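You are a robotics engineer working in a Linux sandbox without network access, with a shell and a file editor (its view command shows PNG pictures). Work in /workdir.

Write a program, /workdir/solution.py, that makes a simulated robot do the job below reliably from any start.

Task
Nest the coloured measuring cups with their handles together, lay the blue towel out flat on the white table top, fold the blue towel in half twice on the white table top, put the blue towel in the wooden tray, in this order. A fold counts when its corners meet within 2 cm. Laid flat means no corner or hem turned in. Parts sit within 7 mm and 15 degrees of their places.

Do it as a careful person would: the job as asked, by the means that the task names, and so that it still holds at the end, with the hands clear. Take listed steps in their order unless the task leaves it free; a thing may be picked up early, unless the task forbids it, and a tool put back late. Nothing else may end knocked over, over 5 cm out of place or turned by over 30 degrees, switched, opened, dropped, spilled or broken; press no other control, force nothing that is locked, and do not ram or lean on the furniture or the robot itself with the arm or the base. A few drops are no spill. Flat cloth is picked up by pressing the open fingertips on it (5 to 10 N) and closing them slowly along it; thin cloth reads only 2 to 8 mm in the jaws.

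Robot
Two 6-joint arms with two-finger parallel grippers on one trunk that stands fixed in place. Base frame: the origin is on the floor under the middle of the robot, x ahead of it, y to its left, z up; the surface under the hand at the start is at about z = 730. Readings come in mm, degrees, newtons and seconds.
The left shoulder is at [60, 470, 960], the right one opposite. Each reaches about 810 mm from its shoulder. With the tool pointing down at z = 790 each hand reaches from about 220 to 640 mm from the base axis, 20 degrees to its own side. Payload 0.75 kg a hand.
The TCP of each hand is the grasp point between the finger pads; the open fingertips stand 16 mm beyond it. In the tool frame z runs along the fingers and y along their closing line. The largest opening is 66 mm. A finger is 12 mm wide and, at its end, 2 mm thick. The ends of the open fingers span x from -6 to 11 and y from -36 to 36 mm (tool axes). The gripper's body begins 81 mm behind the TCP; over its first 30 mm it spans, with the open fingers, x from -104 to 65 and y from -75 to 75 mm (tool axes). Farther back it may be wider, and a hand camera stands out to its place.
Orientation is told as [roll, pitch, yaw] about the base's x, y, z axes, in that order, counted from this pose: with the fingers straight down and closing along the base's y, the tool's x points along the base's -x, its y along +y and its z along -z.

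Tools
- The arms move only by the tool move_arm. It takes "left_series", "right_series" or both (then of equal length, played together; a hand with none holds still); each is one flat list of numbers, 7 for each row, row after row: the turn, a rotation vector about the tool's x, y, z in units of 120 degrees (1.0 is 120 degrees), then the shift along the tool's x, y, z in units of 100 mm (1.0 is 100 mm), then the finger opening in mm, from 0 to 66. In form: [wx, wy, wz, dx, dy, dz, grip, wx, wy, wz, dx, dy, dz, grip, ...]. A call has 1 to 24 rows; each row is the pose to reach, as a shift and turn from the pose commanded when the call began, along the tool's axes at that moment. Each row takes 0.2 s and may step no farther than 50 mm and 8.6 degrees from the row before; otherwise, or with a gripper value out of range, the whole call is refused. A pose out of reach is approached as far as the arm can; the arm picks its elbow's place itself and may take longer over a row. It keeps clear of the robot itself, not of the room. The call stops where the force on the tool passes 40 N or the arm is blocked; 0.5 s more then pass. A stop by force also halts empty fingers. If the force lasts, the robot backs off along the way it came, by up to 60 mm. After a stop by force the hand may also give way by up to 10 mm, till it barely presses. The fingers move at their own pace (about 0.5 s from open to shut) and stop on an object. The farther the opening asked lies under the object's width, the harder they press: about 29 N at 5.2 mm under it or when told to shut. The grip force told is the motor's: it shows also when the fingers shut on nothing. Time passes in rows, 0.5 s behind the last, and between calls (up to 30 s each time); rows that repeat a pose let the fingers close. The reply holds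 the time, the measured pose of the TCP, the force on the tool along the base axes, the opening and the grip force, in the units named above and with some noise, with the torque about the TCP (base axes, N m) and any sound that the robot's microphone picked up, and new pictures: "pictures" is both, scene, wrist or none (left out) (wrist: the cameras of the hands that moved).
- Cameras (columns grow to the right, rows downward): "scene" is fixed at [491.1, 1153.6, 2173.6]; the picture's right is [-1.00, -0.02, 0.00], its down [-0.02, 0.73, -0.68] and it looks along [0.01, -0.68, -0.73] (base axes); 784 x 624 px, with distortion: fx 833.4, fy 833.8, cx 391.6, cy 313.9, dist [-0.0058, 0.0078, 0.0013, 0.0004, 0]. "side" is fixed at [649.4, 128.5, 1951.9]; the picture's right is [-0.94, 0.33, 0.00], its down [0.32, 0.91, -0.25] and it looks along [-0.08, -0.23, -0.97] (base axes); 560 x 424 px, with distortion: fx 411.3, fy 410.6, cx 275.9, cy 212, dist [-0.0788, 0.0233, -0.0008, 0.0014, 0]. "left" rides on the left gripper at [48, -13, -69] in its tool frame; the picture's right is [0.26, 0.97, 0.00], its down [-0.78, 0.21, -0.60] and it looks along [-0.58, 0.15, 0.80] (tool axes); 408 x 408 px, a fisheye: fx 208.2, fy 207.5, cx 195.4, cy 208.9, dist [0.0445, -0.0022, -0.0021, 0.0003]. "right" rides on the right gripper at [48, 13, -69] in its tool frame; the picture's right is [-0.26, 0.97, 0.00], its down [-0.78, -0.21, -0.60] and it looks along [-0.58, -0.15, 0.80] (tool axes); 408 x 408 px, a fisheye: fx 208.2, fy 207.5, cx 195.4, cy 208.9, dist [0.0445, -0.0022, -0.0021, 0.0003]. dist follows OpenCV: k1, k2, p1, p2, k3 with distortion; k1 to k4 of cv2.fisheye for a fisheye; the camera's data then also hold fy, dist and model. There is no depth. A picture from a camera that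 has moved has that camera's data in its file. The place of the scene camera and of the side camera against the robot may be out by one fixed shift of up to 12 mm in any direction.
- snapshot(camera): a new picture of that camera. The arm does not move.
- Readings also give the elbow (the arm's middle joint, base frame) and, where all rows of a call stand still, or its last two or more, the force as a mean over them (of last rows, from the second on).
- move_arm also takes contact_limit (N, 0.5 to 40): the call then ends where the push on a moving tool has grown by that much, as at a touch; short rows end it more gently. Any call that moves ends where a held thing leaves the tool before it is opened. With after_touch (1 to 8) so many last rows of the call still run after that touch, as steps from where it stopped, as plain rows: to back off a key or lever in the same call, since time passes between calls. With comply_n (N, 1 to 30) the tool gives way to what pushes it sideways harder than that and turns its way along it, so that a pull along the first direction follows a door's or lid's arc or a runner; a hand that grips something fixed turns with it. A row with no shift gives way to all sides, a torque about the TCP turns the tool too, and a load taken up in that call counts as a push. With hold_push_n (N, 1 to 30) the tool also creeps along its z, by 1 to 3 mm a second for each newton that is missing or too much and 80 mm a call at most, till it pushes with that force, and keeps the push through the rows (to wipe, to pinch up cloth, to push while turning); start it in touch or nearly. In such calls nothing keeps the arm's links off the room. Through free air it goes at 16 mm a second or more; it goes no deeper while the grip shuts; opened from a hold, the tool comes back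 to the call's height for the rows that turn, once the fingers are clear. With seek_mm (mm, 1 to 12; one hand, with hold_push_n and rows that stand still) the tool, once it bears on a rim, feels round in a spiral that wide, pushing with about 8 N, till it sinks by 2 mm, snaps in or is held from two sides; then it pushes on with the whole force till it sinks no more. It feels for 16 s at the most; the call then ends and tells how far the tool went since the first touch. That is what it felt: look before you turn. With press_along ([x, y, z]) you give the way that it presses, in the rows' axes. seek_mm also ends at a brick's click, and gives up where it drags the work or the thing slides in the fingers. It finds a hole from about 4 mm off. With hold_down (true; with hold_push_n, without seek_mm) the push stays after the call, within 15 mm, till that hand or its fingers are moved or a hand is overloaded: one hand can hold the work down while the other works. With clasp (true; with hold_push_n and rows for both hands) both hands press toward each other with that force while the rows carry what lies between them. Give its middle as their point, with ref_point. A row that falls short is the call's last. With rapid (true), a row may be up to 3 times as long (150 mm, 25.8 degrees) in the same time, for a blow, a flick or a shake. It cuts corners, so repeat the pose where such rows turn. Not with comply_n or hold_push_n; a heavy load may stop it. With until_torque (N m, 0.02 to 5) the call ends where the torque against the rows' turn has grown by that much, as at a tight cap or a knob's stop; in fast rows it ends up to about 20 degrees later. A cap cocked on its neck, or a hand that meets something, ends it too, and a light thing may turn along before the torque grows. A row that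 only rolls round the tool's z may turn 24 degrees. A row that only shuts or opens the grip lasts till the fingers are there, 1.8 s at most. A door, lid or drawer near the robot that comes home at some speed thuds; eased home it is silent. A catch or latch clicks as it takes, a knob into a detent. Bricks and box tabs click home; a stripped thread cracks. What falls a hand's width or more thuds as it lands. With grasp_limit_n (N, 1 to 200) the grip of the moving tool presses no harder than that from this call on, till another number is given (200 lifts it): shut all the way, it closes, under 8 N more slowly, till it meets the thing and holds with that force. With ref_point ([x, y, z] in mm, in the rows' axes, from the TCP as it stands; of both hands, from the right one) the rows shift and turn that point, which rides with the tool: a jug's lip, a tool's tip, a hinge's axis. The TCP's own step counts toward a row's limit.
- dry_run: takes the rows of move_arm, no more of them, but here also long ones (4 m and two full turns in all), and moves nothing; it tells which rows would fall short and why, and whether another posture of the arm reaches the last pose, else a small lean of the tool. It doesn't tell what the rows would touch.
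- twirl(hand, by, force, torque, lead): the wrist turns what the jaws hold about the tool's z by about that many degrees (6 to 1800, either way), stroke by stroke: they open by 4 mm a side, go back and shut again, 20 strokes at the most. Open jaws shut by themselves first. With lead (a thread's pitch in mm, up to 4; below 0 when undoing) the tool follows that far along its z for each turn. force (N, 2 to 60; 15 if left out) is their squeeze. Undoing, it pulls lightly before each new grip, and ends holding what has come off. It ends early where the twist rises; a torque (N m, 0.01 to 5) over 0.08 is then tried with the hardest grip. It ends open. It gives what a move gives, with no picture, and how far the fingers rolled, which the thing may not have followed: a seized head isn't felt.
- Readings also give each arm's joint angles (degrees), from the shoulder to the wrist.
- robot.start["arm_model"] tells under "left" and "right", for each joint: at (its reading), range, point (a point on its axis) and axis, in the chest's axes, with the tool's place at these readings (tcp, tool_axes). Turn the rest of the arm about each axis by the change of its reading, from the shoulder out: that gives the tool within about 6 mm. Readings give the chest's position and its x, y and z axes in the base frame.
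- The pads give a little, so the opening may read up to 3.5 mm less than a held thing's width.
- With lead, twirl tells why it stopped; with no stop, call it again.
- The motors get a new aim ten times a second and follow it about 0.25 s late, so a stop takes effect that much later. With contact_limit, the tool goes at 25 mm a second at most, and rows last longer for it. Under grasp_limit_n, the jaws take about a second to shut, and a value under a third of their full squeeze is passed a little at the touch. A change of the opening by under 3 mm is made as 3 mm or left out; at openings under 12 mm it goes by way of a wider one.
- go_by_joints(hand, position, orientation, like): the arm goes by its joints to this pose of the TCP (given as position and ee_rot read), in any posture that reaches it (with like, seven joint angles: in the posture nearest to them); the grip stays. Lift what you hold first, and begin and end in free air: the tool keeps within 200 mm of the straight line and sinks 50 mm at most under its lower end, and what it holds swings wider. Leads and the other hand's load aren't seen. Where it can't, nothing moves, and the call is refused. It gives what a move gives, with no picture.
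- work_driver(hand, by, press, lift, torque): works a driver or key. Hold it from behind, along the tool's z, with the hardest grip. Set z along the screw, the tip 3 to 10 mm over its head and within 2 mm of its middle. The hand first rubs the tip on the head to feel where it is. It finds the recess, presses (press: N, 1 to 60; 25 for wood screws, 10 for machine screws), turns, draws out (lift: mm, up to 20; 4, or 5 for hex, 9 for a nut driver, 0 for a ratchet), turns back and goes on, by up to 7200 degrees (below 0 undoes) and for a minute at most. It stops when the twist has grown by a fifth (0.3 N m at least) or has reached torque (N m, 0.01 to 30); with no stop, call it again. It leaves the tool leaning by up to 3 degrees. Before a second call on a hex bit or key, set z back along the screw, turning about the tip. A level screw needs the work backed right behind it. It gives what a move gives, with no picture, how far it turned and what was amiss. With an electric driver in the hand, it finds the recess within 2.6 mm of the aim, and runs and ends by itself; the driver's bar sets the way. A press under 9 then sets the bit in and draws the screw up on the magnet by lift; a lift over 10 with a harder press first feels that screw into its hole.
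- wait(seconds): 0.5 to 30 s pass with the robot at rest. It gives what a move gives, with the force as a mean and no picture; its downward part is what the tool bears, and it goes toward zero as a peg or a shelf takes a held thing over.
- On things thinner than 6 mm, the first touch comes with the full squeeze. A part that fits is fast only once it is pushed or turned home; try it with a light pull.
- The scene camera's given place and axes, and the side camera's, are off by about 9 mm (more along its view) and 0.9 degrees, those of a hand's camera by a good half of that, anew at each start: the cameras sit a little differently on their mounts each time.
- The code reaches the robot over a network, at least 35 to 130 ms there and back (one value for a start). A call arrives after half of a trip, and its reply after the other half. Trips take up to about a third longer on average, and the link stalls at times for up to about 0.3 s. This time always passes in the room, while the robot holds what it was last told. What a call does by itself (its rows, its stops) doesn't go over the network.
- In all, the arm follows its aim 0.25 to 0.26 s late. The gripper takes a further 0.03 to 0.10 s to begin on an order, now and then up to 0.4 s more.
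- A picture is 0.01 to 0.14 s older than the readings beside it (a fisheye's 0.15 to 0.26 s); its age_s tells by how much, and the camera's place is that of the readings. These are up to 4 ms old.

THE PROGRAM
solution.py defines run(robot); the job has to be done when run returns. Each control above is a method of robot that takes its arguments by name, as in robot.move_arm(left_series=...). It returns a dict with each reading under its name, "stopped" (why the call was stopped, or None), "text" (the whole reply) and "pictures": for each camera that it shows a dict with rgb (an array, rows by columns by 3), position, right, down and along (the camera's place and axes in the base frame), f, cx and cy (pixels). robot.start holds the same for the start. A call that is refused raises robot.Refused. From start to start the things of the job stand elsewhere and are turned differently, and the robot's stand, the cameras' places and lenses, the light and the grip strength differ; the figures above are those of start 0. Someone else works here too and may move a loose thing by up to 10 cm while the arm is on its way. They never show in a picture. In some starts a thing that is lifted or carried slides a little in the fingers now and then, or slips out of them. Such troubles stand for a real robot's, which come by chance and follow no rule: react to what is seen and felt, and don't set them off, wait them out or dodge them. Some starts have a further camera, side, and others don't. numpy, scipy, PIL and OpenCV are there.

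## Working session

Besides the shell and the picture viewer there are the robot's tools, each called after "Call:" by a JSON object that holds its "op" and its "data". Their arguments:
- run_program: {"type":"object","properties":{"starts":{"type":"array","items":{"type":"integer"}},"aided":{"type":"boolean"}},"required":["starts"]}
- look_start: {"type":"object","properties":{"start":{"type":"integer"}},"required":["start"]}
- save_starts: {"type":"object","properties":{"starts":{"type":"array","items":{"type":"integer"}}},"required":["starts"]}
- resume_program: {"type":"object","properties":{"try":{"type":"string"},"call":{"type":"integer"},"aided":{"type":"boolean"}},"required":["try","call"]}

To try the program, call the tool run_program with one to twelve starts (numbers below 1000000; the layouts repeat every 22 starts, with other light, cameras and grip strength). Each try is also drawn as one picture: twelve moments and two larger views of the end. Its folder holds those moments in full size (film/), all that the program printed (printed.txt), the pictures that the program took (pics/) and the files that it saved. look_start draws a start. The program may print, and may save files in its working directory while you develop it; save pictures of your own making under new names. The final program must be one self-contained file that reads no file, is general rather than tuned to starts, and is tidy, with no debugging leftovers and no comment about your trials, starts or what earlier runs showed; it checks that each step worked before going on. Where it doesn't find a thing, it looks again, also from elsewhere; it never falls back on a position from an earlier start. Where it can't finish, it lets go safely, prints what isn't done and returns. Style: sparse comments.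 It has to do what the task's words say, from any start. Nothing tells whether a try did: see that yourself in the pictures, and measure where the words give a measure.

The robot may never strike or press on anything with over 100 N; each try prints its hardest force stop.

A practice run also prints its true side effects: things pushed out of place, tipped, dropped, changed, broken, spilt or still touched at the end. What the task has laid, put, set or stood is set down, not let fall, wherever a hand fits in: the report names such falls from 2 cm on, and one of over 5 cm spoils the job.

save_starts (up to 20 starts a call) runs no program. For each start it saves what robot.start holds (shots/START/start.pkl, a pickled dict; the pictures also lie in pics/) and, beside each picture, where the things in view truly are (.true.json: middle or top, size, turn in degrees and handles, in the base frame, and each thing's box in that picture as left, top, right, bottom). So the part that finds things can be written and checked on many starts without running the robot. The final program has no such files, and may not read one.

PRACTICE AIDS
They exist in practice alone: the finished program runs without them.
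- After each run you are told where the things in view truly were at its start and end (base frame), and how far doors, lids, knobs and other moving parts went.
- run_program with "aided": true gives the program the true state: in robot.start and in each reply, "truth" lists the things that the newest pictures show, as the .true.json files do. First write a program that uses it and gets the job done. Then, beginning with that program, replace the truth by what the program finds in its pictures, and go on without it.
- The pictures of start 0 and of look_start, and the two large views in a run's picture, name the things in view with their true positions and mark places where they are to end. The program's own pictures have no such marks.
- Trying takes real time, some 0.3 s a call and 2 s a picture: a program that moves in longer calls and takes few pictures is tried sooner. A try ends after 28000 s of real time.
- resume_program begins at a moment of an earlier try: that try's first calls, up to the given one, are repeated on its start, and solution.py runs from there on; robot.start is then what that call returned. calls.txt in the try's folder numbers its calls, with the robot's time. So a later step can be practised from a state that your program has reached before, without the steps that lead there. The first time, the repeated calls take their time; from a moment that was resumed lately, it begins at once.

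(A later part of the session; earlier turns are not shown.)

```bash
cd /workdir; wc -l src/*.py solution.py; sed -n 1,170p src/p4_cups.py
```

```text
   157 src/p1_geom.py
   264 src/p2_arm.py
   351 src/p3_sight.py
   449 src/p4_cups.py
   237 src/p5_cloth.py
   150 src/p6_hands.py
   654 src/p7_towel.py
    22 src/p9_run.py
  2460 solution.py
  4744 total

# ---------------------------------------------------------------- nesting the cups

PARK = {"left": ((300, 330, 1000), -30), "right": ((300, -330, 1000), 30)}
SURVEY = {"left": [((270, 290, 900), -35, 8), ((400, 260, 930), -60, 0), ((520, 240, 930), -140, -8),
                   ((420, 130, 960), 0, -12), ((460, 80, 905), 70, 0), ((340, 40, 920), 15, 18)],
          "right": [((270, -250, 930), 55, 15), ((450, -100, 925), 125, 0), ((470, 20, 935), 60, 25),
                    ((380, -40, 960), 50, -5), ((280, 10, 905), 0, 0), ((370, -10, 905), 150, 10)]}
BITE = 10.0
PAD = 2.5
AJAR = 22.0
FLOOR = 4.0
DROP = 10.0
ASKEW, ASIDE = 9.0, 5.3


def reach_for(arm, target):
    return arm.solve(target, arm.seed(target))


def go(rig, arm, target):
    q = arm.solve(target)
    if q is None or np.abs(q - arm.goal).max() > 60:
        q = reach_for(arm, target)
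    if q is None:
        raise Trouble(f"the {arm.name} hand cannot reach {target[:3, 3].round()}")
    rig.travel({arm: q})


def park(rig, *arms):
    rig.travel({arm: reach_for(arm, hand_pose(*PARK[arm.name])) for arm in arms})


def strain(arm, T):
    """Distance from the shoulder to the wrist."""
    return norm(T[..., :3, 3] - 200 * T[..., :3, 2] - arm.shoulder)


class Pinch:
    """A way to hold a cup by its wall: where on the rim, with the cup on which side, and how much the hand leans."""

    def __init__(self, cup, azimuth, side, lean):
        self.lean, self.spot = lean, (azimuth, side)
        self.handle_hidden = abs(side * (azimuth - 180) + 70)
        wall = heading(azimuth) * (cup.radius - WALL / 2) + UP * (cup.height - BITE)
        self.hand = hand_pose(wall, azimuth + 90 * side, lean) @ pose((-PAD, 0, -TIP))
        self.outer_finger = heading(azimuth) * (cup.radius + 10)
        back, inward = -heading(azimuth + 90 * side), -heading(azimuth)
        self.peek = back * 5 + inward * cup.radius / 2 + UP * 100
        self.aside = back * 15 + inward * (cup.radius + 42) + UP * 80

    def over(self, T):
        return T @ shifted(self.hand, self.peek)

    def beside(self, T):
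        return T @ shifted(self.hand, self.aside)


class Nesting:
    def __init__(self, rig):
        self.rig = rig
        self.cups = [Cup(*kind) for kind in CUP_KINDS]
        self.bare = self.site = self.moving = self.astray = self.lookout = None
        self.settled = False
        self.pinches, self.tried, self.failed, self.rejected = {}, None, [], []
        for cup in self.cups:
            pinches = [Pinch(cup, azimuth, side, lean) for azimuth in range(60, 301, 15) for side in (-1, 1)
                       for lean in (0, 12, -12, 22, 30, 37, 43)]
            still = np.eye(4)
            self.pinches[cup] = pinches, np.array([[p.over(still), p.hand, p.beside(still), p.hand] for p in pinches])

    def survey(self):
        rig, views = self.rig, []
        for arm in rig.arms:
            rig.jump(arm, reach_for(arm, hand_pose(*PARK[arm.name])))
        for arm in rig.arms[::-1]:
            for place in SURVEY[arm.name]:
                go(rig, arm, hand_pose(*place))
                views += rig.look(arm)
            park(rig, arm)
            seat_camera(arm, views[-len(SURVEY[arm.name]):])
        calibrate(rig, self.cups, views)
        self.bare = bare_table(views, self.cups)

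    def room_around(self, points, without, reserved=True):
        """Distance of the points from all cups but the given one, and from the place reserved for the nest."""
        taken = [cup.footprint() for cup in self.cups if cup is not without and cup.pose is not None]
        if reserved and self.site is not None and without is not self.cups[0]:
            taken.append(self.cups[0].footprint(self.site))
        centres, radii = map(np.concatenate, zip(*taken))
        return (norm((np.asarray(points)[..., None, :] - centres)[..., :2]) - radii).min(-1)

    def plan(self, arm, cup, source, target, nesting):
        """The easiest pinch with which the arm can take the cup from source to target, and its cost."""
        pinches, stations = self.pinches[cup]
        stations = np.concatenate([source @ stations[:, :2], target @ stations[:, 2:]], 1)
        strains = strain(arm, stations).max(1)
        fingers = np.array([pinch.outer_finger for pinch in pinches])
        room = self.room_around(carry(source, fingers), cup, reserved=False)
        if not nesting:
            room = np.minimum(room, self.room_around(carry(target, fingers), cup))
        costs = np.array([(abs(pinch.lean) + 0.07 * pinch.handle_hidden) * (1 if nesting else 0.3) for pinch in pinches])
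        costs += 0.2 * (strains - 555).clip(0) + (25 - room).clip(0) + 0.002 * strains
        costs += [25 * self.failed.count((arm, cup, pinch.spot)) for pinch in pinches]
        possible = (strains < 587) & (room > 10) & (clearance(stations).min(1) > 0)
        for k in [k for k in costs.argsort() if possible[k]][:25]:
            qs = [reach_for(arm, T) for T in stations[k]]
            if all(q is not None and arm.room(q) > 2 and q[4] > 12 for q in qs):
                way = [arm.tool(q) @ inv(pinches[k].hand) for q in np.linspace(qs[0], qs[2], 10)[1:]]
                if min(map(cup.nearest, way)) > min(STAND_FRONT + 8, cup.nearest(source)):
                    return costs[k], arm, pinches[k]
        return math.inf, arm, None

    def best_plan(self, cup, source, target, nesting):
        return min((self.plan(arm, cup, source, target, nesting) for arm in self.rig.arms), key=lambda plan: plan[0])

    def seat(self, cup):
        """Where the cup belongs in the next larger one."""
        outer = self.cups[self.cups.index(cup) - 1]
        twist = wrap(yaw_of(self.cups[0].pose) - yaw_of(outer.pose))
        return outer.pose @ pose(UP * FLOOR, turn(UP * twist))

    def way_station(self, cup, goal, nesting):
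        """A free place for the cup from which it is easy to take on to goal, and the cost of going by it."""
        free = cv2.distanceTransform(self.bare, cv2.DIST_L2, 5) * CELL
        spots = GRID[::7, ::7][free[::7, ::7] > cup.radius + 10]
        spots = spots[self.room_around(spots, cup) > cup.radius + 12]
        reaches = np.array([norm((spots - arm.shoulder)[:, :2]) for arm in self.rig.arms])
        far = norm((cup.pose[:3, 3] - self.rig.left.shoulder)[:2]) > 700
        order = reaches[0].clip(500) + far * reaches[1].clip(620) + 0.05 * norm(spots - cup.pose[:3, 3])
        best = math.inf, None
        for count, spot in enumerate(spots[order.argsort()[:60]]):
            for yaw in range(0, 360, 45):
                T = standing(*spot[:2], yaw)
                points, radii = cup.footprint(T)
                if (self.room_around(points, cup) - radii).min() > 12 and on_grid(free, points).min() > 6:
                    cost = self.best_plan(cup, cup.pose, T, False)[0]
                    if cost < best[0]:
                        cost += self.best_plan(cup, T, goal, nesting)[0]
                        best = (cost, T) if cost < best[0] else best
            if best[0] < 12 + count:
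                break
        return best

    def in_the_way(self, site):
        """The cups that stand where the largest one would."""
        points, radii = self.cups[0].footprint(site)
        return [cup for cup in self.cups[1:] if (norm((points[:, None] - cup.footprint()[0])[..., :2])
                                                 - radii[:, None] - cup.footprint()[1]).min() < 12]

    def choose_site(self):
        """A place for the nest by the table's left edge, out of the towel's way."""
        red, left = self.cups[0], self.rig.left
        free = cv2.distanceTransform(self.bare, cv2.DIST_L2, 5) * CELL
        spots = GRID[::5, ::5][free[::5, ::5] > red.radius + 12]
        spots = spots[norm((spots - left.shoulder)[:, :2]) < 550]
        sites = [standing(*spot[:2], yaw) for spot in spots[spots[:, 1] > spots[:, 1].max() - 40]
                 for yaw in range(0, 181, 30)]
        sites = [site for site in sites if all(gap(site, other)[0] > 30 for other in self.rejected)]
        sites.sort(key=lambda site: 20 * len(self.in_the_way(site)) - site[1, 3] + 0.4 * abs(site[0, 3] - 410))
        for site in sites[:150]:
            parked = [(cup, cup.pose) for cup in self.in_the_way(site)]
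            for cup, _ in parked:
                cup.pose = None
            cost = self.plan(left, red, red.pose, site, False)[0]
            for cup, T in parked:
                cup.pose = T
            if cost < math.inf:
                return site
        return None
```

```bash
cd /workdir; cat src/p9_run.py; cat dev/e3.py; grep -n "time" src/p2_arm.py | head -20
```

```text
# ---------------------------------------------------------------- the job

def run(robot):
    rig = Rig(robot)
    nesting = Nesting(rig)
    towel = Towel(rig, nesting.cups)
    todo = [("nesting the cups", nesting.finish, nesting.let_go),
            ("spreading, folding and stowing the towel", towel.finish, towel.let_go),
            ("the last check of the cups", nesting.check, nesting.let_go)]
    try:
        while todo:
            todo[0][1]()
            park(rig, *rig.arms)
            todo.pop(0)
        print("Done.")
    except (Trouble, robot.Refused) as trouble:
        print(f"Not done ({trouble}):", "; ".join(name for name, _, _ in todo))
        with contextlib.suppress(Trouble, robot.Refused):
            todo[0][2]()
            park(rig, *rig.arms)
import random, traceback, os
OUT=[]
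def own(o): return np.array(o['own_corners'])
def pairs(o):
    c=own(o); return max(round(norm(c[0]-c[3])),round(norm(c[1]-c[2]))),max(round(norm(c[0]-c[1])),round(norm(c[2]-c[3])))
Rig0,Nesting0,Towel0,run0=Rig,Nesting,Towel,run
def mark(rec,m): OUT.append(m); print('##',m,len(rec.log)-1,round(rec.t),truth_of(rec))
class Rig(Rig0):
    def __init__(s,rec): Rig0.__init__(s,rec); rec.rig=s
class Nesting(Nesting0):
    def survey(s): Nesting0.survey(s); keep(s,'survey.pkl')
    def finish(s): Nesting0.finish(s); keep(s); mark(s.rig.robot,f'N{round(s.rig.robot.t)}/{len(s.failed)}')
    def fetch(s,cup): mark(s.rig.robot,'fetch'); Nesting0.fetch(s,cup)
    def adjust(s,*a):
        r=Nesting0.adjust(s,*a)
        if r and a: mark(s.rig.robot,'nudge')
        return r
class Towel(Towel0):
    used=None; o=None
    def mark(s,m): mark(s.rig.robot,m)
    def scan(s):
        chart=Towel0.scan(s); rec=s.rig.robot; s.o=o=truth_towel(rec); share=chart.area/LENGTH/WIDTH; used,s.used=s.used,None
        note(rec,'scan',share=share,used=used,laid=list(s.laid),truth=o)
        if used=='rough': s.mark('r')
        elif used in('F','P'): s.mark(used+(str(flaw(o).max()) if o else ''))
        elif used=='h': s.mark('h'+(str(min(pairs(o))) if o else ''))
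        elif used=='q': s.mark('q'+(str(spread4(own(o))) if o else ''))
        return chart
    def trail(s):
        l=Towel0.trail(s); s.mark('t'); return l
    def lies_flat(s,chart,roughly=0):
        r=Towel0.lies_flat(s,chart,roughly)
        if not roughly: note(s.rig.robot,'flat',ok=r,flaw=s.o and flaw(s.o),far=chart.flaws(*SIZES[0])); OUT[-1]+='+' if r else '-'
        return r
    def folded(s,chart,folds,in_tray=False):
        s.apart=None; r=Towel0.folded(s,chart,folds,in_tray); m=chart.misfit(*SIZES[folds]); note(s.rig.robot,'folded',folds=folds,ok=r,flaws=m,box=chart.whole and chart.rectangle(),truth=truth_towel(s.rig.robot))
        OUT.insert(len(OUT)-in_tray,f"[{m:.0f}{'' if s.apart is None else '/%.0f'%s.apart}{'+' if r else '-'}]")
        return r
    def __init__(s,*a):
        Towel0.__init__(s,*a); s.rig.robot.towel=s
    def pat(s,box): Towel0.pat(s,box); s.used='P'
    def fold_once(s,chart): note(s.rig.robot,'fold1',box=chart.rectangle()); Towel0.fold_once(s,chart); s.used='h'
    def fold_again(s,box): note(s.rig.robot,'fold2',box=box); Towel0.fold_again(s,box); s.used='q'
    def stow(s,box): note(s.rig.robot,'stow',box=box); Towel0.stow(s,box); OUT.append('s')
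    def stowed(s):
        ok=Towel0.stowed(s); o=truth_towel(s.rig.robot); note(s.rig.robot,'stowed',ok=ok,truth=o,tray=s.tray); OUT.pop()
        s.mark(f"s{spread4(own(o)) if o else ''}{'+' if ok else '-'}"); return ok
    def recover(s):
        import sys; e=sys.exc_info()[1]
        if not isinstance(e,Trouble): print(traceback.format_exc())
        note(s.rig.robot,'trouble',e=str(e)); s.used=None; s.mark('!'+str(e)[4:16].replace(' ','_'))
        Towel0.recover(s)
def run(robot):
    global QUIET; QUIET=True
    rec=Rec(robot); rec.limit=LIMIT
    try:
        run0(rec); OUT.append('END%d'%rec.t)
        while rec.t<LIMIT-420 and hasattr(rec.__dict__.get('towel'),'rig'): rec.towel.finish(); park(rec.rig,*rec.rig.arms); OUT.append('END%d'%rec.t)
    except Timeout: OUT.append('TIMEOUT')
    except Exception as e: print(traceback.format_exc()); OUT.append('CRASH '+repr(e)[:60])
    finally: rec.save(); pickle.dump(RES,open('res.pkl','wb')); say(' '.join(OUT))
LIMIT=1450
150:        self.stopped, self.time = None, 0.0
153:        self.time = reply["t"]
```

```bash
cd /workdir; sed -n 135,264p src/p2_arm.py; grep -n "STAND_FRONT" src/*.py | head
```

```text
        for q in goals:
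            step = q - self.goal
            self.way = np.where(np.abs(step) > 0.02, np.sign(step), self.way)
            self.goal = q
            torque = -push * np.degrees(self.forward(q, True)[1][2])
            aims.append(q - self.lag(q, self.way) + torque / STIFFNESS)
        return aims


class Rig:
    """Moves the arms in the true frame and takes their pictures."""

    def __init__(self, robot):
        self.robot = robot
        self.left, self.right = self.arms = [Arm(name, robot.start) for name in ("left", "right")]
        self.stopped, self.time = None, 0.0

    def note(self, reply):
        self.time = reply["t"]
        for arm in self.arms:
            arm.read(reply)
        self.stopped = reply["stopped"] or ("out of reach" if "out of reach" in reply["text"] else None)

    def command(self, arm, aim):
        """Goes by the joints; unlike rows, this does not depend on what was commanded before."""
        T = arm.forward(aim)
        angles = Rotation.from_matrix(T[:3, :3] @ DOWN).as_euler("xyz", degrees=True)
        try:
            self.note(self.robot.go_by_joints(hand=arm.name, position=T[:3, 3].tolist(), orientation=angles.tolist(),
                                              like=np.insert(aim, 2, 0).tolist()))
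        except self.robot.Refused as refusal:
            self.stopped = str(refusal)
        arm.aim = arm.q.copy() if self.stopped else aim

    def jump(self, arm, q):
        self.command(arm, arm.aims([q])[0])
        self.check_stop([arm])

    def check_stop(self, arms):
        """After a stop the arms are told to stay where they are."""
        reason = self.stopped
        if reason:
            for arm in arms:
                arm.goal, arm.way = arm.q.copy(), np.zeros(6)
                self.command(arm, arm.aims([arm.goal])[0])
            raise Trouble(f"move stopped: {reason}")

    def send(self, aims, grips=None, landed=False, **options):
        """Plays joint aims, given per arm as lists of equal length, with an opening for each.

        Cloth that buckles between fingers on the table counts as lost now and then; landed plays on through that.
        """
        arms, rows = list(aims), []
        last = {arm: arm.aim for arm in arms}
        for k in range(len(aims[arms[0]])):
            steps = [gap(arm.forward(last[arm]), arm.forward(aims[arm][k])) for arm in arms]
            parts = max(1, *(math.ceil(max(d / 46, a / 8)) for d, a in steps))
            for s in np.arange(1, parts + 1) / parts:
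                rows.append({arm: (last[arm] + s * (aims[arm][k] - last[arm]),
                                   grips[arm][k] if grips and arm in grips else arm.grip) for arm in arms})
            last = {arm: aims[arm][k] for arm in arms}
        while rows:
            series, played = {}, 24
            for arm in arms:
                origin, numbers = inv(arm.forward(arm.aim)), []
                for row in rows[:played]:
                    arm.aim, arm.grip = row[arm]
                    T = origin @ arm.forward(arm.aim)
                    numbers += [*turn_of(T[:3, :3]) / 120, *T[:3, 3] / 100, arm.grip]
                series[arm.name + "_series"] = [float(x) for x in numbers]
            self.note(self.robot.move_arm(**series, **options))
            lost = landed and re.search(r"row (\d+).*left the tool", self.stopped or "")
            if lost:
                played = int(lost[1])
                for arm in arms:
                    self.command(arm, rows[played - 1][arm][0])
            else:
                self.check_stop(arms)
            rows = rows[played:]

    def follow(self, paths, step=35.0, swing=7.0):
        """Takes each arm along straight lines through its list of poses, all arms in step."""
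        goals = {arm: [arm.goal] for arm in paths}
        last = {arm: arm.wanted() for arm in paths}
        for targets in zip(*paths.values()):
            targets = dict(zip(paths, targets))
            gaps = [gap(last[arm], T) for arm, T in targets.items()]
            count = max(1, *(math.ceil(max(d / step, a / swing)) for d, a in gaps))
            for arm, T in targets.items():
                for s in np.arange(1, count + 1) / count:
                    q = arm.solve(blend(last[arm], T, s), goals[arm][-1])
                    if q is None:
                        raise Trouble(f"the {arm.name} hand cannot reach {T[:3, 3].round()}")
                    goals[arm].append(q)
            last = targets
        self.send({arm: arm.aims(qs[1:]) for arm, qs in goals.items()})

    def move(self, arm, *targets, **pace):
        self.follow({arm: targets}, **pace)

    def travel(self, goals):
        """Takes each arm to its joint angles along a straight line in joint space."""
        count = 1
        for arm, q in goals.items():
            arm.offset[:2] = 0
            poses = [arm.forward(arm.goal + s * (q - arm.goal)) for s in np.linspace(0, 1, 9)]
            d, a = np.max([gap(A, B) for A, B in zip(poses, poses[1:])], 0) * 8
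            count = max(count, math.ceil(d / 42), math.ceil(a / 7.5))
        shares = np.arange(1, count + 1) / count
        self.send({arm: arm.aims([arm.goal + s * (q - arm.goal) for s in shares]) for arm, q in goals.items()})

    def lower(self, targets, heights, step=4.0):
        """Descends in stages to these heights over the targets; the first stage has to end in free air."""
        for stage, height in enumerate(heights):
            for arm in targets if stage else ():
                arm.trim(height=stage == 1)
            self.follow({arm: [shifted(T, UP * height)] for arm, T in targets.items()}, step=step)

    def fingers(self, arms, opening, step=OPEN):
        rows = max(1, int(min(abs(arm.grip - opening) for arm in arms) / step))
        grips = {arm: np.linspace(arm.grip, opening, rows + 1)[1:] for arm in arms}
        self.send({arm: [arm.aim] * rows for arm in arms}, grips)

    def look(self, *arms):
        """Pictures from the hands at rest, with their cameras' true poses."""
        self.note(self.robot.wait(seconds=0.5))
        views = [View(self.robot.snapshot(camera=arm.name)["pictures"][arm.name]) for arm in arms]
        for view, arm in zip(views, arms):
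            view.arm, view.q, view.opening, view.pose = arm, arm.q.copy(), arm.width, arm.camera(arm.q)
        return [balance(view) for view in views]
src/p2_arm.py:6:STAND_FRONT, STAND_TOP = 187.0, 855.0
src/p2_arm.py:27:    return np.where(z < STAND_TOP, x - STAND_FRONT, 999).min(-1)
src/p4_cups.py:110:                if min(map(cup.nearest, way)) > min(STAND_FRONT + 8, cup.nearest(source)):
```

```bash
cd /workdir; cat src/p7_towel.py
```

```text
# ---------------------------------------------------------------- spreading, folding and stowing the towel

# Stations of the first fold: distance from the crease's place, height, roll of the hands, share of the right one's lean.
FIRST_FOLD = [(100, 230, 0, 1), (200, 230, 5, 1), (262, 225, 10, 1), (246, 202, 15, 1), (215, 190, 15, 1), (185, 173, 15, 1),
              (140, 140, 20, 0.85), (70, 70, 22, 0.5), (20, 10, 25, 0.25)]
FIRST_WAY, SECOND_WAY = 5.0, -5.0
SIZES = [(WIDTH - 7, LENGTH - 7), (LENGTH / 2 - 7, WIDTH - 3), (WIDTH / 2 - 2, LENGTH / 2 - 7)]
HANG = 262.0
PATIENCE = 2000.0


class Towel:
    def __init__(self, rig, cups):
        self.rig, self.cups = rig, cups
        self.sides = {rig.left: 1, rig.right: -1}
        self.tray = self.heights = self.lane = self.near = self.pattern = None
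        self.middle = -90.0
        self.laid = []
        self.misses = self.trails = self.lays = self.refolds = 0

    # What is where

    def look_at_tray(self, pictures=1):
        """Finds the tray and notes how high things stand on the table. Returns the pictures."""
        rig, arm, views = self.rig, self.rig.right, []
        arm.grip = OPEN
        place = at((450, -470), 0) if self.tray is None else self.tray[:3, 3]
        for aside in ((0, -70), (90, 0), (-90, 0), (0, 150)):
            bring(rig, {arm: outstretched(arm, fingertips(at(place[:2] + aside, TABLE + 270), 90))})
            views += rig.look(arm)
            tray = find_tray(views)
            if tray is not None:
                self.tray = tray
                if len(views) >= pictures and norm((tray[:3, 3] - place)[:2]) < 45 + 100 * (len(views) > 1):
                    break
        if self.tray is None:
            raise Trouble("the tray is not to be seen")
        outside = (np.abs(carry(inv(self.tray), MAP)[..., :2]) - np.array(TRAY[:2]) / 2).max(-1)
        self.heights = np.float32(np.where(outside > 0, 0, np.where(outside > -12, TRAY[2], TRAY_FLOOR)))
        for cup in self.cups:
            for point, radius in zip(*cup.footprint()):
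                self.heights[norm((MAP - point)[..., :2]) < radius] = cup.foot + cup.height - TABLE
        lane, ys = self.heights[:, np.abs(MAP[0, :, 0] - 430) < 150].any(1), MAP[:, 0, 1]
        self.lane = ys[lane & (ys < -90)].max(initial=-400), ys[lane & (ys > -90)].min(initial=220)
        self.middle = np.clip(np.mean(self.lane), -130, -55)
        return views

    def chart(self, *places):
        """Looks down from each of the places, which give a point and a yaw per arm."""
        views = []
        for place in places:
            for arm in place:
                arm.grip = OPEN
            bring(self.rig, {arm: outstretched(arm, fingertips(at(point, TABLE + 235), yaw)) for arm, (point, yaw) in place.items()})
            views += self.rig.look(*place)
        return Chart(views)

    def scan(self):
        chart = self.chart(*[{arm: ((x, self.middle + 15 + side * aside), -10 * side) for arm, side in self.sides.items()}
                             for x, aside in ((335, 150), (490, 170))])
        self.near = near_edge(chart.views) if self.near is None else self.near
        return chart

    def touches(self, T):
        points = carry(T, HAND)
        heights = on_map(cv2.dilate(self.heights, disc(7)), points[None])[0]
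        return ((heights > TRAY_FLOOR) & (points[:, 2] < TABLE + heights + 8)).any()

    # Taking hold and letting go

    def pinch_pose(self, arm, bites, slack=20, flips=(0,)):
        """The easiest pose for one of the pinches, each a point and the bearing of its ridge; or None."""
        options = []
        for rank, (point, yaw) in enumerate(bites):
            point = at(point, TABLE + min(TRAY_FLOOR, on_map(self.heights, point[None, None])[0, 0]))
            for twist, flip, lean in itertools.product(range(-slack, slack + 1, 10), flips, (0, 10, -10, 20, -20, 28, -28, 35, -35)):
                T = fingertips(point, yaw + twist + flip, lean)
                if strain(arm, T) < 578 and clearance(T) > 0:
                    options.append((15 * rank + abs(lean) + 2 * abs(twist) + 0.1 * flip + 0.6 * max(0, strain(arm, T) - 550), T))
        for _, T in sorted(options, key=lambda option: option[0]):
            qs = [reach_for(arm, shifted(T, UP * h)) for h in (0, 80)]
            if all(q is not None and arm.room(q) > 2 and q[4] > 12 for q in qs) and not self.touches(T):
                return T
        return None

    def bites(self, chart, corner):
        """Pinches at the corner; after a miss they lie farther in and come in the other order."""
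        bites = [(point + heading(corner.inward) * 5 * (self.misses % 4), yaw) for point, yaw in chart.bites(corner, PINCH)]
        return bites[::-1] if self.misses % 2 else bites

    def pinch(self, poses):
        rig, arms = self.rig, list(poses)
        hover(rig, poses, PINCH)
        alight(rig, poses)
        rub(rig, arms, 9, PRESS + 1.5 * (self.misses % 3))
        nip(rig, arms)
        print('   shut', [(arm.name, tip_of(poses[arm]).round(), arm.width, arm.squeeze) for arm in poses])  # DEBUG
        self.misses += 1
        if not all(arm.holds() for arm in arms):
            rub(rig, arms, PINCH)
            raise Trouble("a pinch missed the towel")
        sweep(rig, [{arm: shifted(arm.wanted(), UP * h) for arm in arms} for h in (8, 25, 70)], 35)
        note(rig.robot, 'pinch', w=[(arm.name, arm.width, arm.squeeze) for arm in poses])  # DEBUG
        self.misses = 0

    def withdraw(self, arms):
        """Opens the hands that are low and lifts them clear."""
        arms = [arm for arm in arms if tip_of(arm.wanted())[2] < TABLE + 110]
        if arms:
            self.rig.fingers(arms, PINCH)
            self.rig.follow({arm: [outstretched(arm, shifted(arm.wanted(), UP * h)) for h in (25, 100)] for arm in arms})

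    def retried(self, arm, attempt):
        """Lets one hand try up to three times while the other keeps its hold."""
        for retries in (2, 1, 0):
            try:
                return attempt()
            except Trouble as trouble:
                if not retries or not any(other.holds() for other in self.rig.arms if other is not arm):
                    raise
                print(trouble)
                self.withdraw([arm])

    def let_go(self):
        """Lays down whatever the hands still hold and lifts them clear."""
        rig, paths = self.rig, {}
        holding = [arm for arm in rig.arms if arm.holds()]
        self.withdraw([arm for arm in rig.arms if arm not in holding])
        if len(holding) == 1:
            park(rig, rig.left if holding[0] is rig.right else rig.right)
        for arm in holding:
            spot = tip = tip_of(arm.wanted())
            if tip[2] > TABLE + 130:
                aside = 180 if len(holding) == 2 else 80
                spot = at(tip[:2].clip((320, self.middle - aside), (520, self.middle + aside)), 0)
            low = TABLE + 18 + on_map(cv2.dilate(self.heights, disc(45)), spot[None, None])[0, 0]
            yaw = bearing(arm.wanted()[:3, 1]) - 90
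            paths[arm] = [outstretched(arm, fingertips(at(spot, z), yaw)) for z in ((tip[2] + low) / 2, low)]
        if holding:
            rig.follow(paths, step=25)
            self.withdraw(holding)

    def recover(self):
        try:
            self.let_go()
        except Trouble:
            self.rig.fingers(self.rig.arms, PINCH)
            park(self.rig, *self.rig.arms)

    # From a heap to a bare hem

    def grab(self, chart):
        """Pinches the heap with the right hand, best by the corner that has trailed. Else the left hand draws it nearer."""
        rig = self.rig
        corners = sorted(chart.corners, key=lambda corner: corner.tip[1] * (-1 if self.trails else 1) - 20 * corner.square)
        inside = MAP[cv2.erode(chart.mask, disc(20)) > 0][::60]
        spots = [self.bites(chart, corner) for corner in corners]
        spots += [[(point, 45), (point, -45)] for point in inside[norm(inside - rig.right.shoulder).argsort()]]
        for arm, other in (rig.arms[::-1], rig.arms):
            for bites in spots[self.misses // 2:] + spots:
                grasp = self.pinch_pose(arm, bites, 40)
                if grasp is not None:
                    park(rig, other)
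                    self.pinch({arm: grasp})
                    if arm is rig.left:
                        sweep(rig, [{arm: outstretched(arm, fingertips(np.array([380, -60, TABLE + 250]), -45))}])
                    return
        raise Trouble("the towel is out of reach")

    def trail(self):
        """Hangs the towel from the right hand and draws it out so that its lowest corner trails. Returns its length."""
        rig, left, right = self.rig, self.rig.left, self.rig.right
        top = np.array([360, 88, TABLE + 535])
        bring(rig, {right: outstretched(right, fingertips(np.array([380, -120, TABLE + 300]), 20, 20, 50))})
        sweep(rig, [{right: fingertips(top, 60, 80)}], 30)
        left.grip = OPEN
        bring(rig, {left: fingertips(np.array([370, 320, TABLE + 140]), -92, 40)})
        length = hanging_length(rig.look(left)[0], tip_of(right.tool()))
        note(rig.robot, 'hang', length=length, tip=tip_of(right.tool()))  # DEBUG
        scale = np.clip(length + 20, 320, 520)
        sweep(rig, [{right: outstretched(right, fingertips(np.array([x, top[1] - scale * run, TABLE + scale * height]), yaw, 22))}
                    for x, run, height, yaw in ((358, 0.04, 0.94, 65), (355, 0.21, 0.8, 75), (350, 0.58, 0.51, 90), (340, 0.94, 0.21, 90))])
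        return length

    def take_end(self):
        """Pinches the trailing corner with the left hand."""
        left = self.rig.left
        chart = self.chart({left: ((310, 0), 0)}, {left: ((390, -60), 0)})
        corner = max(chart.corners, key=lambda corner: corner.tip[1], default=None)
        if corner is None:
            raise Trouble("the towel's lowest corner is not to be seen")
        note(self.rig.robot, 'end', corner=corner.__dict__)  # DEBUG
        grasp = self.pinch_pose(left, self.bites(chart, corner), 40)
        if grasp is None:
            raise Trouble("the towel's lowest corner is out of reach")
        self.pinch({left: grasp})

    def take_hem(self):
        """Pinches the far end of the long hem that starts in the left hand. Returns the hem, or None if it is covered."""
        right = self.rig.right
        chart = self.chart({right: ((310, self.middle - 150), 10)}, {right: ((350, self.middle - 20), 20)})
        held = at(tip_of(self.rig.left.tool()), TABLE) + 28 * heading(90)
        options = [(chart.hem(held, corner.tip), corner) for corner in chart.corners
                   if 370 < norm(corner.tip - held) < 460 and corner.tip[0] < held[0] - 120]
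        score, corner = max(options, key=lambda option: option[0], default=(0, None))
        note(self.rig.robot, 'hem', score=score, held=held, corner=corner and corner.__dict__)  # DEBUG
        grips = self.corner_grips(chart, {right: corner}, corner.tip - held) if score > 0.6 else None
        if grips is None:
            return None
        self.pinch(grips)
        return corner.tip - held

    def double_over(self, chart):
        """Lays the towel out doubled along a diagonal, which bares a long hem, and opens it by that hem."""
        rig, left, right = self.rig, self.rig.left, self.rig.right
        self.laid = []
        self.grab(chart)
        if not right.holds():
            return self.let_go()
        length = self.trail()
        self.trails += 1
        if length < 395 - 5 * self.trails:
            return self.let_go()
        self.retried(left, self.take_end)
        self.trails = 0

        def pair(x, height, width):
            return {arm: outstretched(arm, fingertips(np.array([x, self.middle - 12 + side * width / 2, TABLE + height]), -90 * side, 10))
                    for arm, side in self.sides.items()}

        width = min(norm(tip_of(left.tool()) - tip_of(right.tool())), 410)
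        sweep(rig, [pair(340, 240, width)], 25)
        width = tauten(rig, lambda width: pair(330, 320, width), width, 455, 18)
        self.drape_away(lambda x, height: pair(x, height, width), 235 if width > 385 else HANG)
        self.withdraw([right])
        hem = self.retried(right, self.take_hem)
        return self.withdraw([left]) if hem is None else self.lay_roughly(hem)

    # From a bare hem to a flat towel

    def hems(self, chart):
        """Long hems that lie on top: how promising each is, its corners from the left, and whether it is near and clean."""
        found = []
        for a, b in itertools.permutations(chart.corners, 2):
            length = norm(b.tip - a.tip)
            if 335 < length < 455 and abs((b.tip - a.tip)[1]) > 200:
                score, bulge, near = chart.hem(a.tip, b.tip), chart.bulge(a.tip, b.tip), b.tip[1] < a.tip[1]
                print('   hem', a.tip[:2], b.tip[:2], round(score, 2), a.square, b.square, round(bulge))  # DEBUG
                if score > 0.6:
                    clean = a.square and b.square and length > 402 and bulge < 13 + len(self.laid)
                    score += a.square + b.square + clean - bulge / 20 + near * (not self.laid)
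                    if self.laid[-1:] == [near]:
                        score -= 1.5 if near and self.laid[-2:] != [True] * 2 else 5
                    found.append((score, (a, b) if near else (b, a), near and clean))
        return sorted(found, key=lambda option: -option[0])

    @staticmethod
    def crease_lean(arm, point, yaw):
        return next((lean for lean in range(20, 36, 2) if strain(arm, fingertips(point, yaw, lean)) < 556), 36)

    def threshold(self):
        """The least x at which the hands may start to lay the towel away from the robot."""
        return max(self.near - 20, 225)

    def site(self):
        """The middle of the place for the flat towel, and the bearing of its short sides."""
        free, taken = (cv2.distanceTransform(np.uint8(mask), cv2.DIST_L2, 5) * CELL for mask in (self.heights == 0, self.heights > 0))
        free -= taken
        s, t = np.meshgrid(np.linspace(-WIDTH / 2, WIDTH / 2 + 60, 12), [-LENGTH / 2, LENGTH / 2])
        best = -math.inf, None
        for angle in (-12, -8, -4, 0):
            d, n = heading(angle), heading(angle + 90)
            for x, y in itertools.product(range(390, 461, 10), range(-120, -29, 5)):
                middle = np.array([x, y, TABLE])
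                sides = middle + s[..., None] * d + t[..., None] * n
                camera = middle - 110 * d + (LENGTH / 2 + 45) * n
                ends = {arm: middle - side * 126 * d for arm, side in self.sides.items()}
                ends = {arm: fingertips(end, angle, self.crease_lean(arm, end, angle)) for arm, end in ends.items()}
                far_corner = norm((middle + WIDTH / 2 * d + LENGTH / 2 * n - self.rig.left.shoulder)[:2])
                margins = np.array([on_map(free, sides).min(), 15 + on_map(free, camera[None, None]).min(),
< truncated lines 283-399 >
...views + self.corner_views(chart.rectangle())).flaws(*SIZES[0])[1] < 8.5 + leeway

    def pat(self, box):
        """Strokes the two far corners outward and presses them down, since pinches leave them standing up."""
        rig, poses, inward = self.rig, {}, {}
        for arm, k in zip(rig.arms, (3, 2)):
            inward[arm] = unit(unit(box[k - 1] - box[k]) + unit(box[k - 3] - box[k]))
            T = self.pinch_pose(arm, [(box[k] + 8 * inward[arm], bearing(inward[arm]) + 90)], 0, (0, 180))
            if T is not None:
                poses[arm] = shifted(T, 14 * at(T[:2, 2], 0))
        if poses:
            def inside(s, height):
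                return {arm: shifted(T, s * inward[arm] + UP * height) for arm, T in poses.items()}

            hover(rig, inside(30, 0), 3)
            rig.lower(inside(30, 0), [22, 12, 7])
            rig.follow({arm: [inside(*point)[arm] for point in ((8, 5), (0, 1))] for arm in poses}, step=4)
            rig.send({arm: arm.aims([arm.goal] * 6, 6) for arm in poses}, landed=True)
            rise(rig, list(poses))

    # The first fold

    def bar(self, centre, width, trailing, leans, roll=0):
        """The hands' poses at the two ends of a crease, facing each other."""
        return {arm: tilted(fingertips(centre + side * width / 2 * heading(trailing + 90), trailing - 90 * side, side * lean), roll, trailing)
                for (arm, side), lean in zip(self.sides.items(), leans)}

    def stripes(self, arm, corner, way, level):
        """Looks down on a corner. Tells where the dark stripes of the top layer lie, counted from the two edges."""
        arm.grip = OPEN
        bring(self.rig, {arm: outstretched(arm, fingertips(at(corner + 55 * heading(way - 45), level + 100), way - 45))})
        chart = Chart(self.rig.look(arm), level)
        if not chart.found:
            raise Trouble("the towel's corner is not to be seen")
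        corner, way = chart.near_left(way)
        d, n = heading(way), heading(way - 90)
        note(self.rig.robot, 'stripes', corner=corner, way=way, level=level, truth=truth_towel(self.rig.robot))  # DEBUG
        return np.array([dark_stripe(chart.shade, corner + 50 * a + 18 * b, a, b) for a, b in ((d, n), (n, d))])

    def find_crease(self, chart):
        """Brings the hands over the towel's middle line. Returns its middle, their distance, its normal and their leans."""
        rig, box = self.rig, chart.rectangle()
        edges = np.array([box[0] + box[1], box[2] + box[3]]) / 2
        along = unit(edges[1] - edges[0])
        aside = np.cross(UP, along)
        stripe = math.copysign(7, dark_stripe(chart.shade, edges.mean(0) - 35 * along, aside, along))
        for inset in range(18, 52, 3):
            ends = edges + np.outer([inset, -18], along)
            leans = np.array([self.crease_lean(arm, end, bearing(along)) for arm, end in zip(rig.arms, ends)])
            leans[0] = max(leans[0], leans[1] - 3)
            if clearance(fingertips(ends[0], bearing(along), leans[0])) > 2:
                break
        width = norm(ends[1] - ends[0])
        # The checks, seen from near by, mark the middle line more finely than the outline does.
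        hover(rig, self.bar(ends.mean(0), width, bearing(aside), leans), PINCH)
        shade = mosaic(rig.look(*rig.arms), blueness, TABLE + 2)[0]
        shifts = np.array([dark_stripe(shade, end, aside, way * along) for end, way in zip(ends, (1, -1))]) - stripe
        ends += np.outer(((shifts + CHECKS / 2) % CHECKS - CHECKS / 2).clip(-9, 9), aside)
        note(rig.robot, 'crease', ends=ends, shifts=shifts, stripe=stripe, box=box, leans=leans)  # DEBUG
        return ends.mean(0), width, bearing(ends[1] - ends[0]) + 90, leans

    def pinch_crease(self, poses):
        rig = self.rig
        alight(rig, poses)
        rub(rig, rig.arms, 11, 6)
        nip(rig, rig.arms)
        if not all(arm.holds() and arm.width < 15 for arm in rig.arms):
            rub(rig, rig.arms, PINCH, 6)
            rise(rig, rig.arms)
            raise Trouble("the crease did not come up between the fingers")

    def fold_once(self, chart):
        """Pinches both ends of the middle line, lifts it, and lays the doubled towel down with the crease farthest."""
        rig, d, box = self.rig, heading(FIRST_WAY), chart.rectangle()
        # This corner ends on top, where its stripes will tell how far it lies from the others.
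        self.pattern = self.stripes(rig.left, box[0], bearing(box[3] - box[0]), TABLE + 1)
        middle, width, lying, leans = self.find_crease(chart)
        self.pinch_crease(self.bar(middle, width, lying, leans))
        place = np.array([self.threshold() + 265, max(-165, self.lane[0] + 172), TABLE])
        stations = [(middle + UP * h, width + wider, lying, leans, 0) for h, wider in ((10, 0), (40, 2), (218, 4))]
        stations += [(place - s * d + UP * height, width + 4, FIRST_WAY if k else (lying + FIRST_WAY) / 2, leans * [1, share], -roll)
                     for k, (s, height, roll, share) in enumerate(FIRST_FOLD)]
        stations = [{arm: rolled(arm, T, station[2], 30) for arm, T in self.bar(*station).items()} for station in stations]
        sweep(rig, stations[:6])
        sweep(rig, stations[6:], 15)
        rig.fingers(rig.arms, 24)
        rig.follow({arm: [outstretched(arm, shifted(T, UP * height + s * d)) for s, height in ((22, 14), (34, 70))]
                    for arm, T in stations[-1].items()}, step=15)

    # The second fold

    def take_side(self, box):
        """Takes the halved towel by its left side. The right hand lifts the crease so that the left one gets under both layers."""
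        rig, left, right = self.rig, self.rig.left, self.rig.right
        along, hinge = unit(box[0] - box[3]), unit(box[2] - box[0])
        outward, depth = wrap(bearing(along) - 90), 22 + 7 * (self.misses % 3)
        pin = box[3] - 20 * heading(outward) + depth * along

        def page(*angles):
            tips = [box[0] + turn(angle * hinge) @ (pin - box[0]) + 3 * UP for angle in angles]
            sweep(rig, [{right: outstretched(right, tilted(fingertips(tip, outward, lean), 22, outward + 90))} for tip in tips], 15)

        def under(depth, height, opening=OPEN):
            return jaws(box[0] - 35 * along - depth * heading(outward) + UP * height, outward - 180, opening, 45, flip=180)

        self.misses += 1
        lean = scoop(rig, right, pin, outward + 90, depth + 18, 4, 4)
        probe(rig, 'spine', 'right')  # DEBUG
        page(5, 25, 45, 70)
        left.grip = OPEN
        bring(rig, {left: under(-40, 85)})
        rig.move(left, under(-22, 50))
        rig.lower({left: under(-12, 3)}, [22, 10, 1])
        rig.move(left, under(20, 3), step=6)
        page(50, 30)
        openings = steps(OPEN, 8)
        stroke(rig, {left: [under(20, 4, opening) for opening in openings]}, openings, 0)
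        nip(rig, [left])
        probe(rig, 'bite', 'left')  # DEBUG
        if not left.holds():
            raise Trouble("the open corner did not come between the fingers")
        self.misses = 0
        return outward

    def side_held(self, tip, height, way, roll, spin, width, ahead=0.0):
        """The hands' poses on the side that they hold, by the left fingertips. The right hand spins as the cloth turns over."""
        left, right = self.rig.arms
        tips = at(tip, TABLE + height) + np.array([0 * UP, ahead * heading(way) - width * heading(way + 90)])
        aside = np.interp(spin, (0, 90, 135, 165), (24, 46, 30, 18))
        return {left: outstretched(left, tilted(fingertips(tips[0], way - 90), roll, way)),
                right: rolled(right, tilted(fingertips(tips[1], way + spin), aside, way + 90), way, 26)}

    def fold_again(self, box):
        """Hangs the halved towel by one side, lays it out away from the robot, and brings that side back onto the other."""
        rig, left, right = self.rig, self.rig.left, self.rig.right
        way, d, n, hang = SECOND_WAY, heading(SECOND_WAY), heading(SECOND_WAY + 90), WIDTH - 25
        outward = self.take_side(box)
        held, width = tip_of(left.wanted()), min(170, norm(box[3] - box[0]) - 41)
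        start = np.array([262, min(10, self.lane[1] - 120), TABLE])
        sweep(rig, [self.side_held(held - s * heading(outward), height, outward - twist, roll, twist, width - slack)
                    for s, height, twist, roll, slack in ((5, 95, 3, -30, 8), (20, 180, 15, -20, 3), (30, hang + 30, 40, -10, 0))])
        sweep(rig, [self.side_held(start + s * d, hang + height, way + twist, 0, 90 - twist, width)
                    for s, height, twist in ((45, 45, 25), (0, 40, 0))], 14)
        probe(rig, 'uhang', 'scene')  # DEBUG
        path = draping(hang, hang + 45)[:6] + [(203, 113), (170, 97)]
        sweep(rig, [self.side_held(start + s * d, height, way, 0, spin, width)
                    for (s, height), spin in zip(path, (90, 90, 85, 78, 65, 55, 85, 115))], 14)
        chart, corner = Chart(rig.look(left), TABLE + 2), start + 50 * d + 33 * n
        guess = corner  # DEBUG
        if chart.found:
            seen, run = chart.near_left(way)
            if norm(seen - corner) < 75 and abs(run - way) < 25:
                corner, way, d, n = seen, run, heading(run), heading(run + 90)
        note(rig.robot, 'upeek', guess=guess, corner=corner, way=way, tips=[tip_of(a.tool()) for a in rig.arms])  # DEBUG
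        *above, end = [self.side_held(corner + (s + 37) * d - 32 * n, height, way, roll, spin, width, -0.4 * roll)
                       for s, height, roll, spin in ((50, 72, 17, 138), (27, 52, 30, 152), (10, 32, 35, 162), (0, 20, 35, 168), (0, 7, 35, 168))]
        sweep(rig, above, 12)
        rig.lower(end, [6, 1])
        probe(rig, 'uclosed', 'scene')  # DEBUG
        rig.fingers([right], 24)
        rig.move(right, *[outstretched(right, shifted(end[right], UP * height - s * n)) for s, height in ((3, 16), (14, 40), (30, 90))], step=10)
        rig.move(left, shifted(end[left], UP * 4))
        rig.fingers([left], 14)
        rig.move(left, *[tilted(shifted(end[left], UP * height - s * d), -roll, way)
                         for s, height, roll in ((25, 10, 3), (40, 30, 15), (40, 80, 25))], step=10)

    # Stowing

    def stow(self, box):
        """Takes the folded towel by its last crease and draws it, with its open end trailing, into the tray."""
        rig, arm, depth, span = self.rig, self.rig.right, 40, 32
        park(rig, rig.left)
        self.look_at_tray()
        first, last = bearing(box[3] - box[2]) - 90, wrap(yaw_of(self.tray)) - 90
        pin = (box[2] + box[3]) / 2 - depth * heading(first)
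        lean = scoop(rig, arm, pin, first + 180, depth + 22, 3, 8)
        probe(rig, 'taken', 'right', 'scene')  # DEBUG
        # The trailing part follows a curve, and the hand keeps ahead of it along the tangent.
        a, b = pin - (span + 31) * heading(first), at(self.tray[:2, 3], TABLE) - 4 * heading(last)
        t = np.linspace(0, 1, 40)[:, None]
        curve = (1 - t)**3 * a + 3 * t * (1 - t)**2 * (a + 70 * heading(first)) + 3 * t**2 * (1 - t) * (b - 170 * heading(last)) + t**3 * b

        # Fingers that point ahead wrap the cloth around themselves, which keeps the top layer from running ahead.
        def held(point, height, way, roll=40):
            return rolled(arm, tilted(fingertips(at(point, TABLE + height), way + 90, lean), roll, way), way + 180)

        path = [held(pin, 12, first, 0)] + [held(p + span * way, 65, bearing(way)) for p, way in zip(curve, unit(np.gradient(curve, axis=0)))]
        landing = [held(b + (span + s) * heading(last), height, last, roll)
                   for s, height, roll in ((17, 40, 40), (25, 19, 35), (31, 14, 0), (39, 26, -5), (49, 50, -5), (51, 105, 0))]
        sweep(rig, [{arm: T} for T in path + landing[:3]], 15)
        probe(rig, 'landed', 'scene')  # DEBUG
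        rig.fingers([arm], 20)
        rig.move(arm, *landing[3:], step=10)

    def stowed(self):
        """Tells whether the towel lies folded within the tray."""
        chart = Chart(self.look_at_tray(3), TABLE + TRAY_FLOOR + 5)
        inside = chart.whole and (np.abs(carry(inv(self.tray), chart.outline)[:, :2]) < np.array(TRAY[:2]) / 2 - 3).all()
        return inside and self.folded(chart, 2, in_tray=True)

    def folded(self, chart, folds, in_tray=False):
        """Judges the outline and, after the second fold, how far the top corner lies inside of it."""
        if chart.misfit(*SIZES[folds]) > 12 + 3 * folds + 4 * in_tray:
            return False
        if folds == 1:
            return True
        arm, way, floor = (self.rig.right, -90, TRAY_FLOOR) if in_tray else (self.rig.left, 0, 0)
        stripes = self.stripes(arm, *chart.near_left(way), TABLE + floor + 6)
        apart = norm(((stripes - self.pattern + 6) % CHECKS - 6).clip(0))
        note(self.rig.robot, 'apart', apart=apart, shift=(stripes - self.pattern + 6) % CHECKS - 6, pattern=self.pattern, tray=in_tray, truth=truth_towel(self.rig.robot)); self.apart, apart = apart, 0  # DEBUG
        if apart > 17 + self.refolds / 2:
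            print(f"the corners lie {apart:.0f} mm apart")
            self.refolds += 1
            return False
        return True

    def survey(self):
        if self.tray is None:
            self.look_at_tray()
        chart = self.scan()
        if not chart.whole:
            chart = Chart(chart.views + self.look_at_tray(3))
        if not chart.found:
            raise Trouble("the towel is not to be seen")
        return chart

    def finish(self):
        """Looks at the towel and takes the next step, until it is stowed. If a fold turns out badly, it is spread anew."""
        folds, tries = None, 0
        while self.rig.time < PATIENCE + 300 * (folds is not None):
            try:
                chart = self.survey()
                on_table = not on_map(self.heights, chart.outline[None]).any()
                stages = (folds + 1, folds) if on_table and folds is not None else ()
                reached = next((stage for stage in stages if 0 < stage < 3 and self.folded(chart, stage)), None)
                if reached is None and on_table and self.lies_flat(chart, 8):
                    self.pat(chart.rectangle())
                    chart = self.survey()
                    reached = 0 if self.lies_flat(chart) else None
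                tries = tries + 1 if reached == folds else 0
                folds = reached if tries < 3 else None
                if folds is None:
                    self.spread(chart)
                elif folds == 0:
                    self.laid = []
                    self.fold_once(chart)
                elif folds == 1:
                    self.fold_again(chart.rectangle())
                else:
                    self.stow(chart.rectangle())
                    if self.stowed():
                        return
            except MISHAPS as trouble:
                print(trouble)
                self.recover()
        raise Trouble("the towel is not folded in the tray")
```

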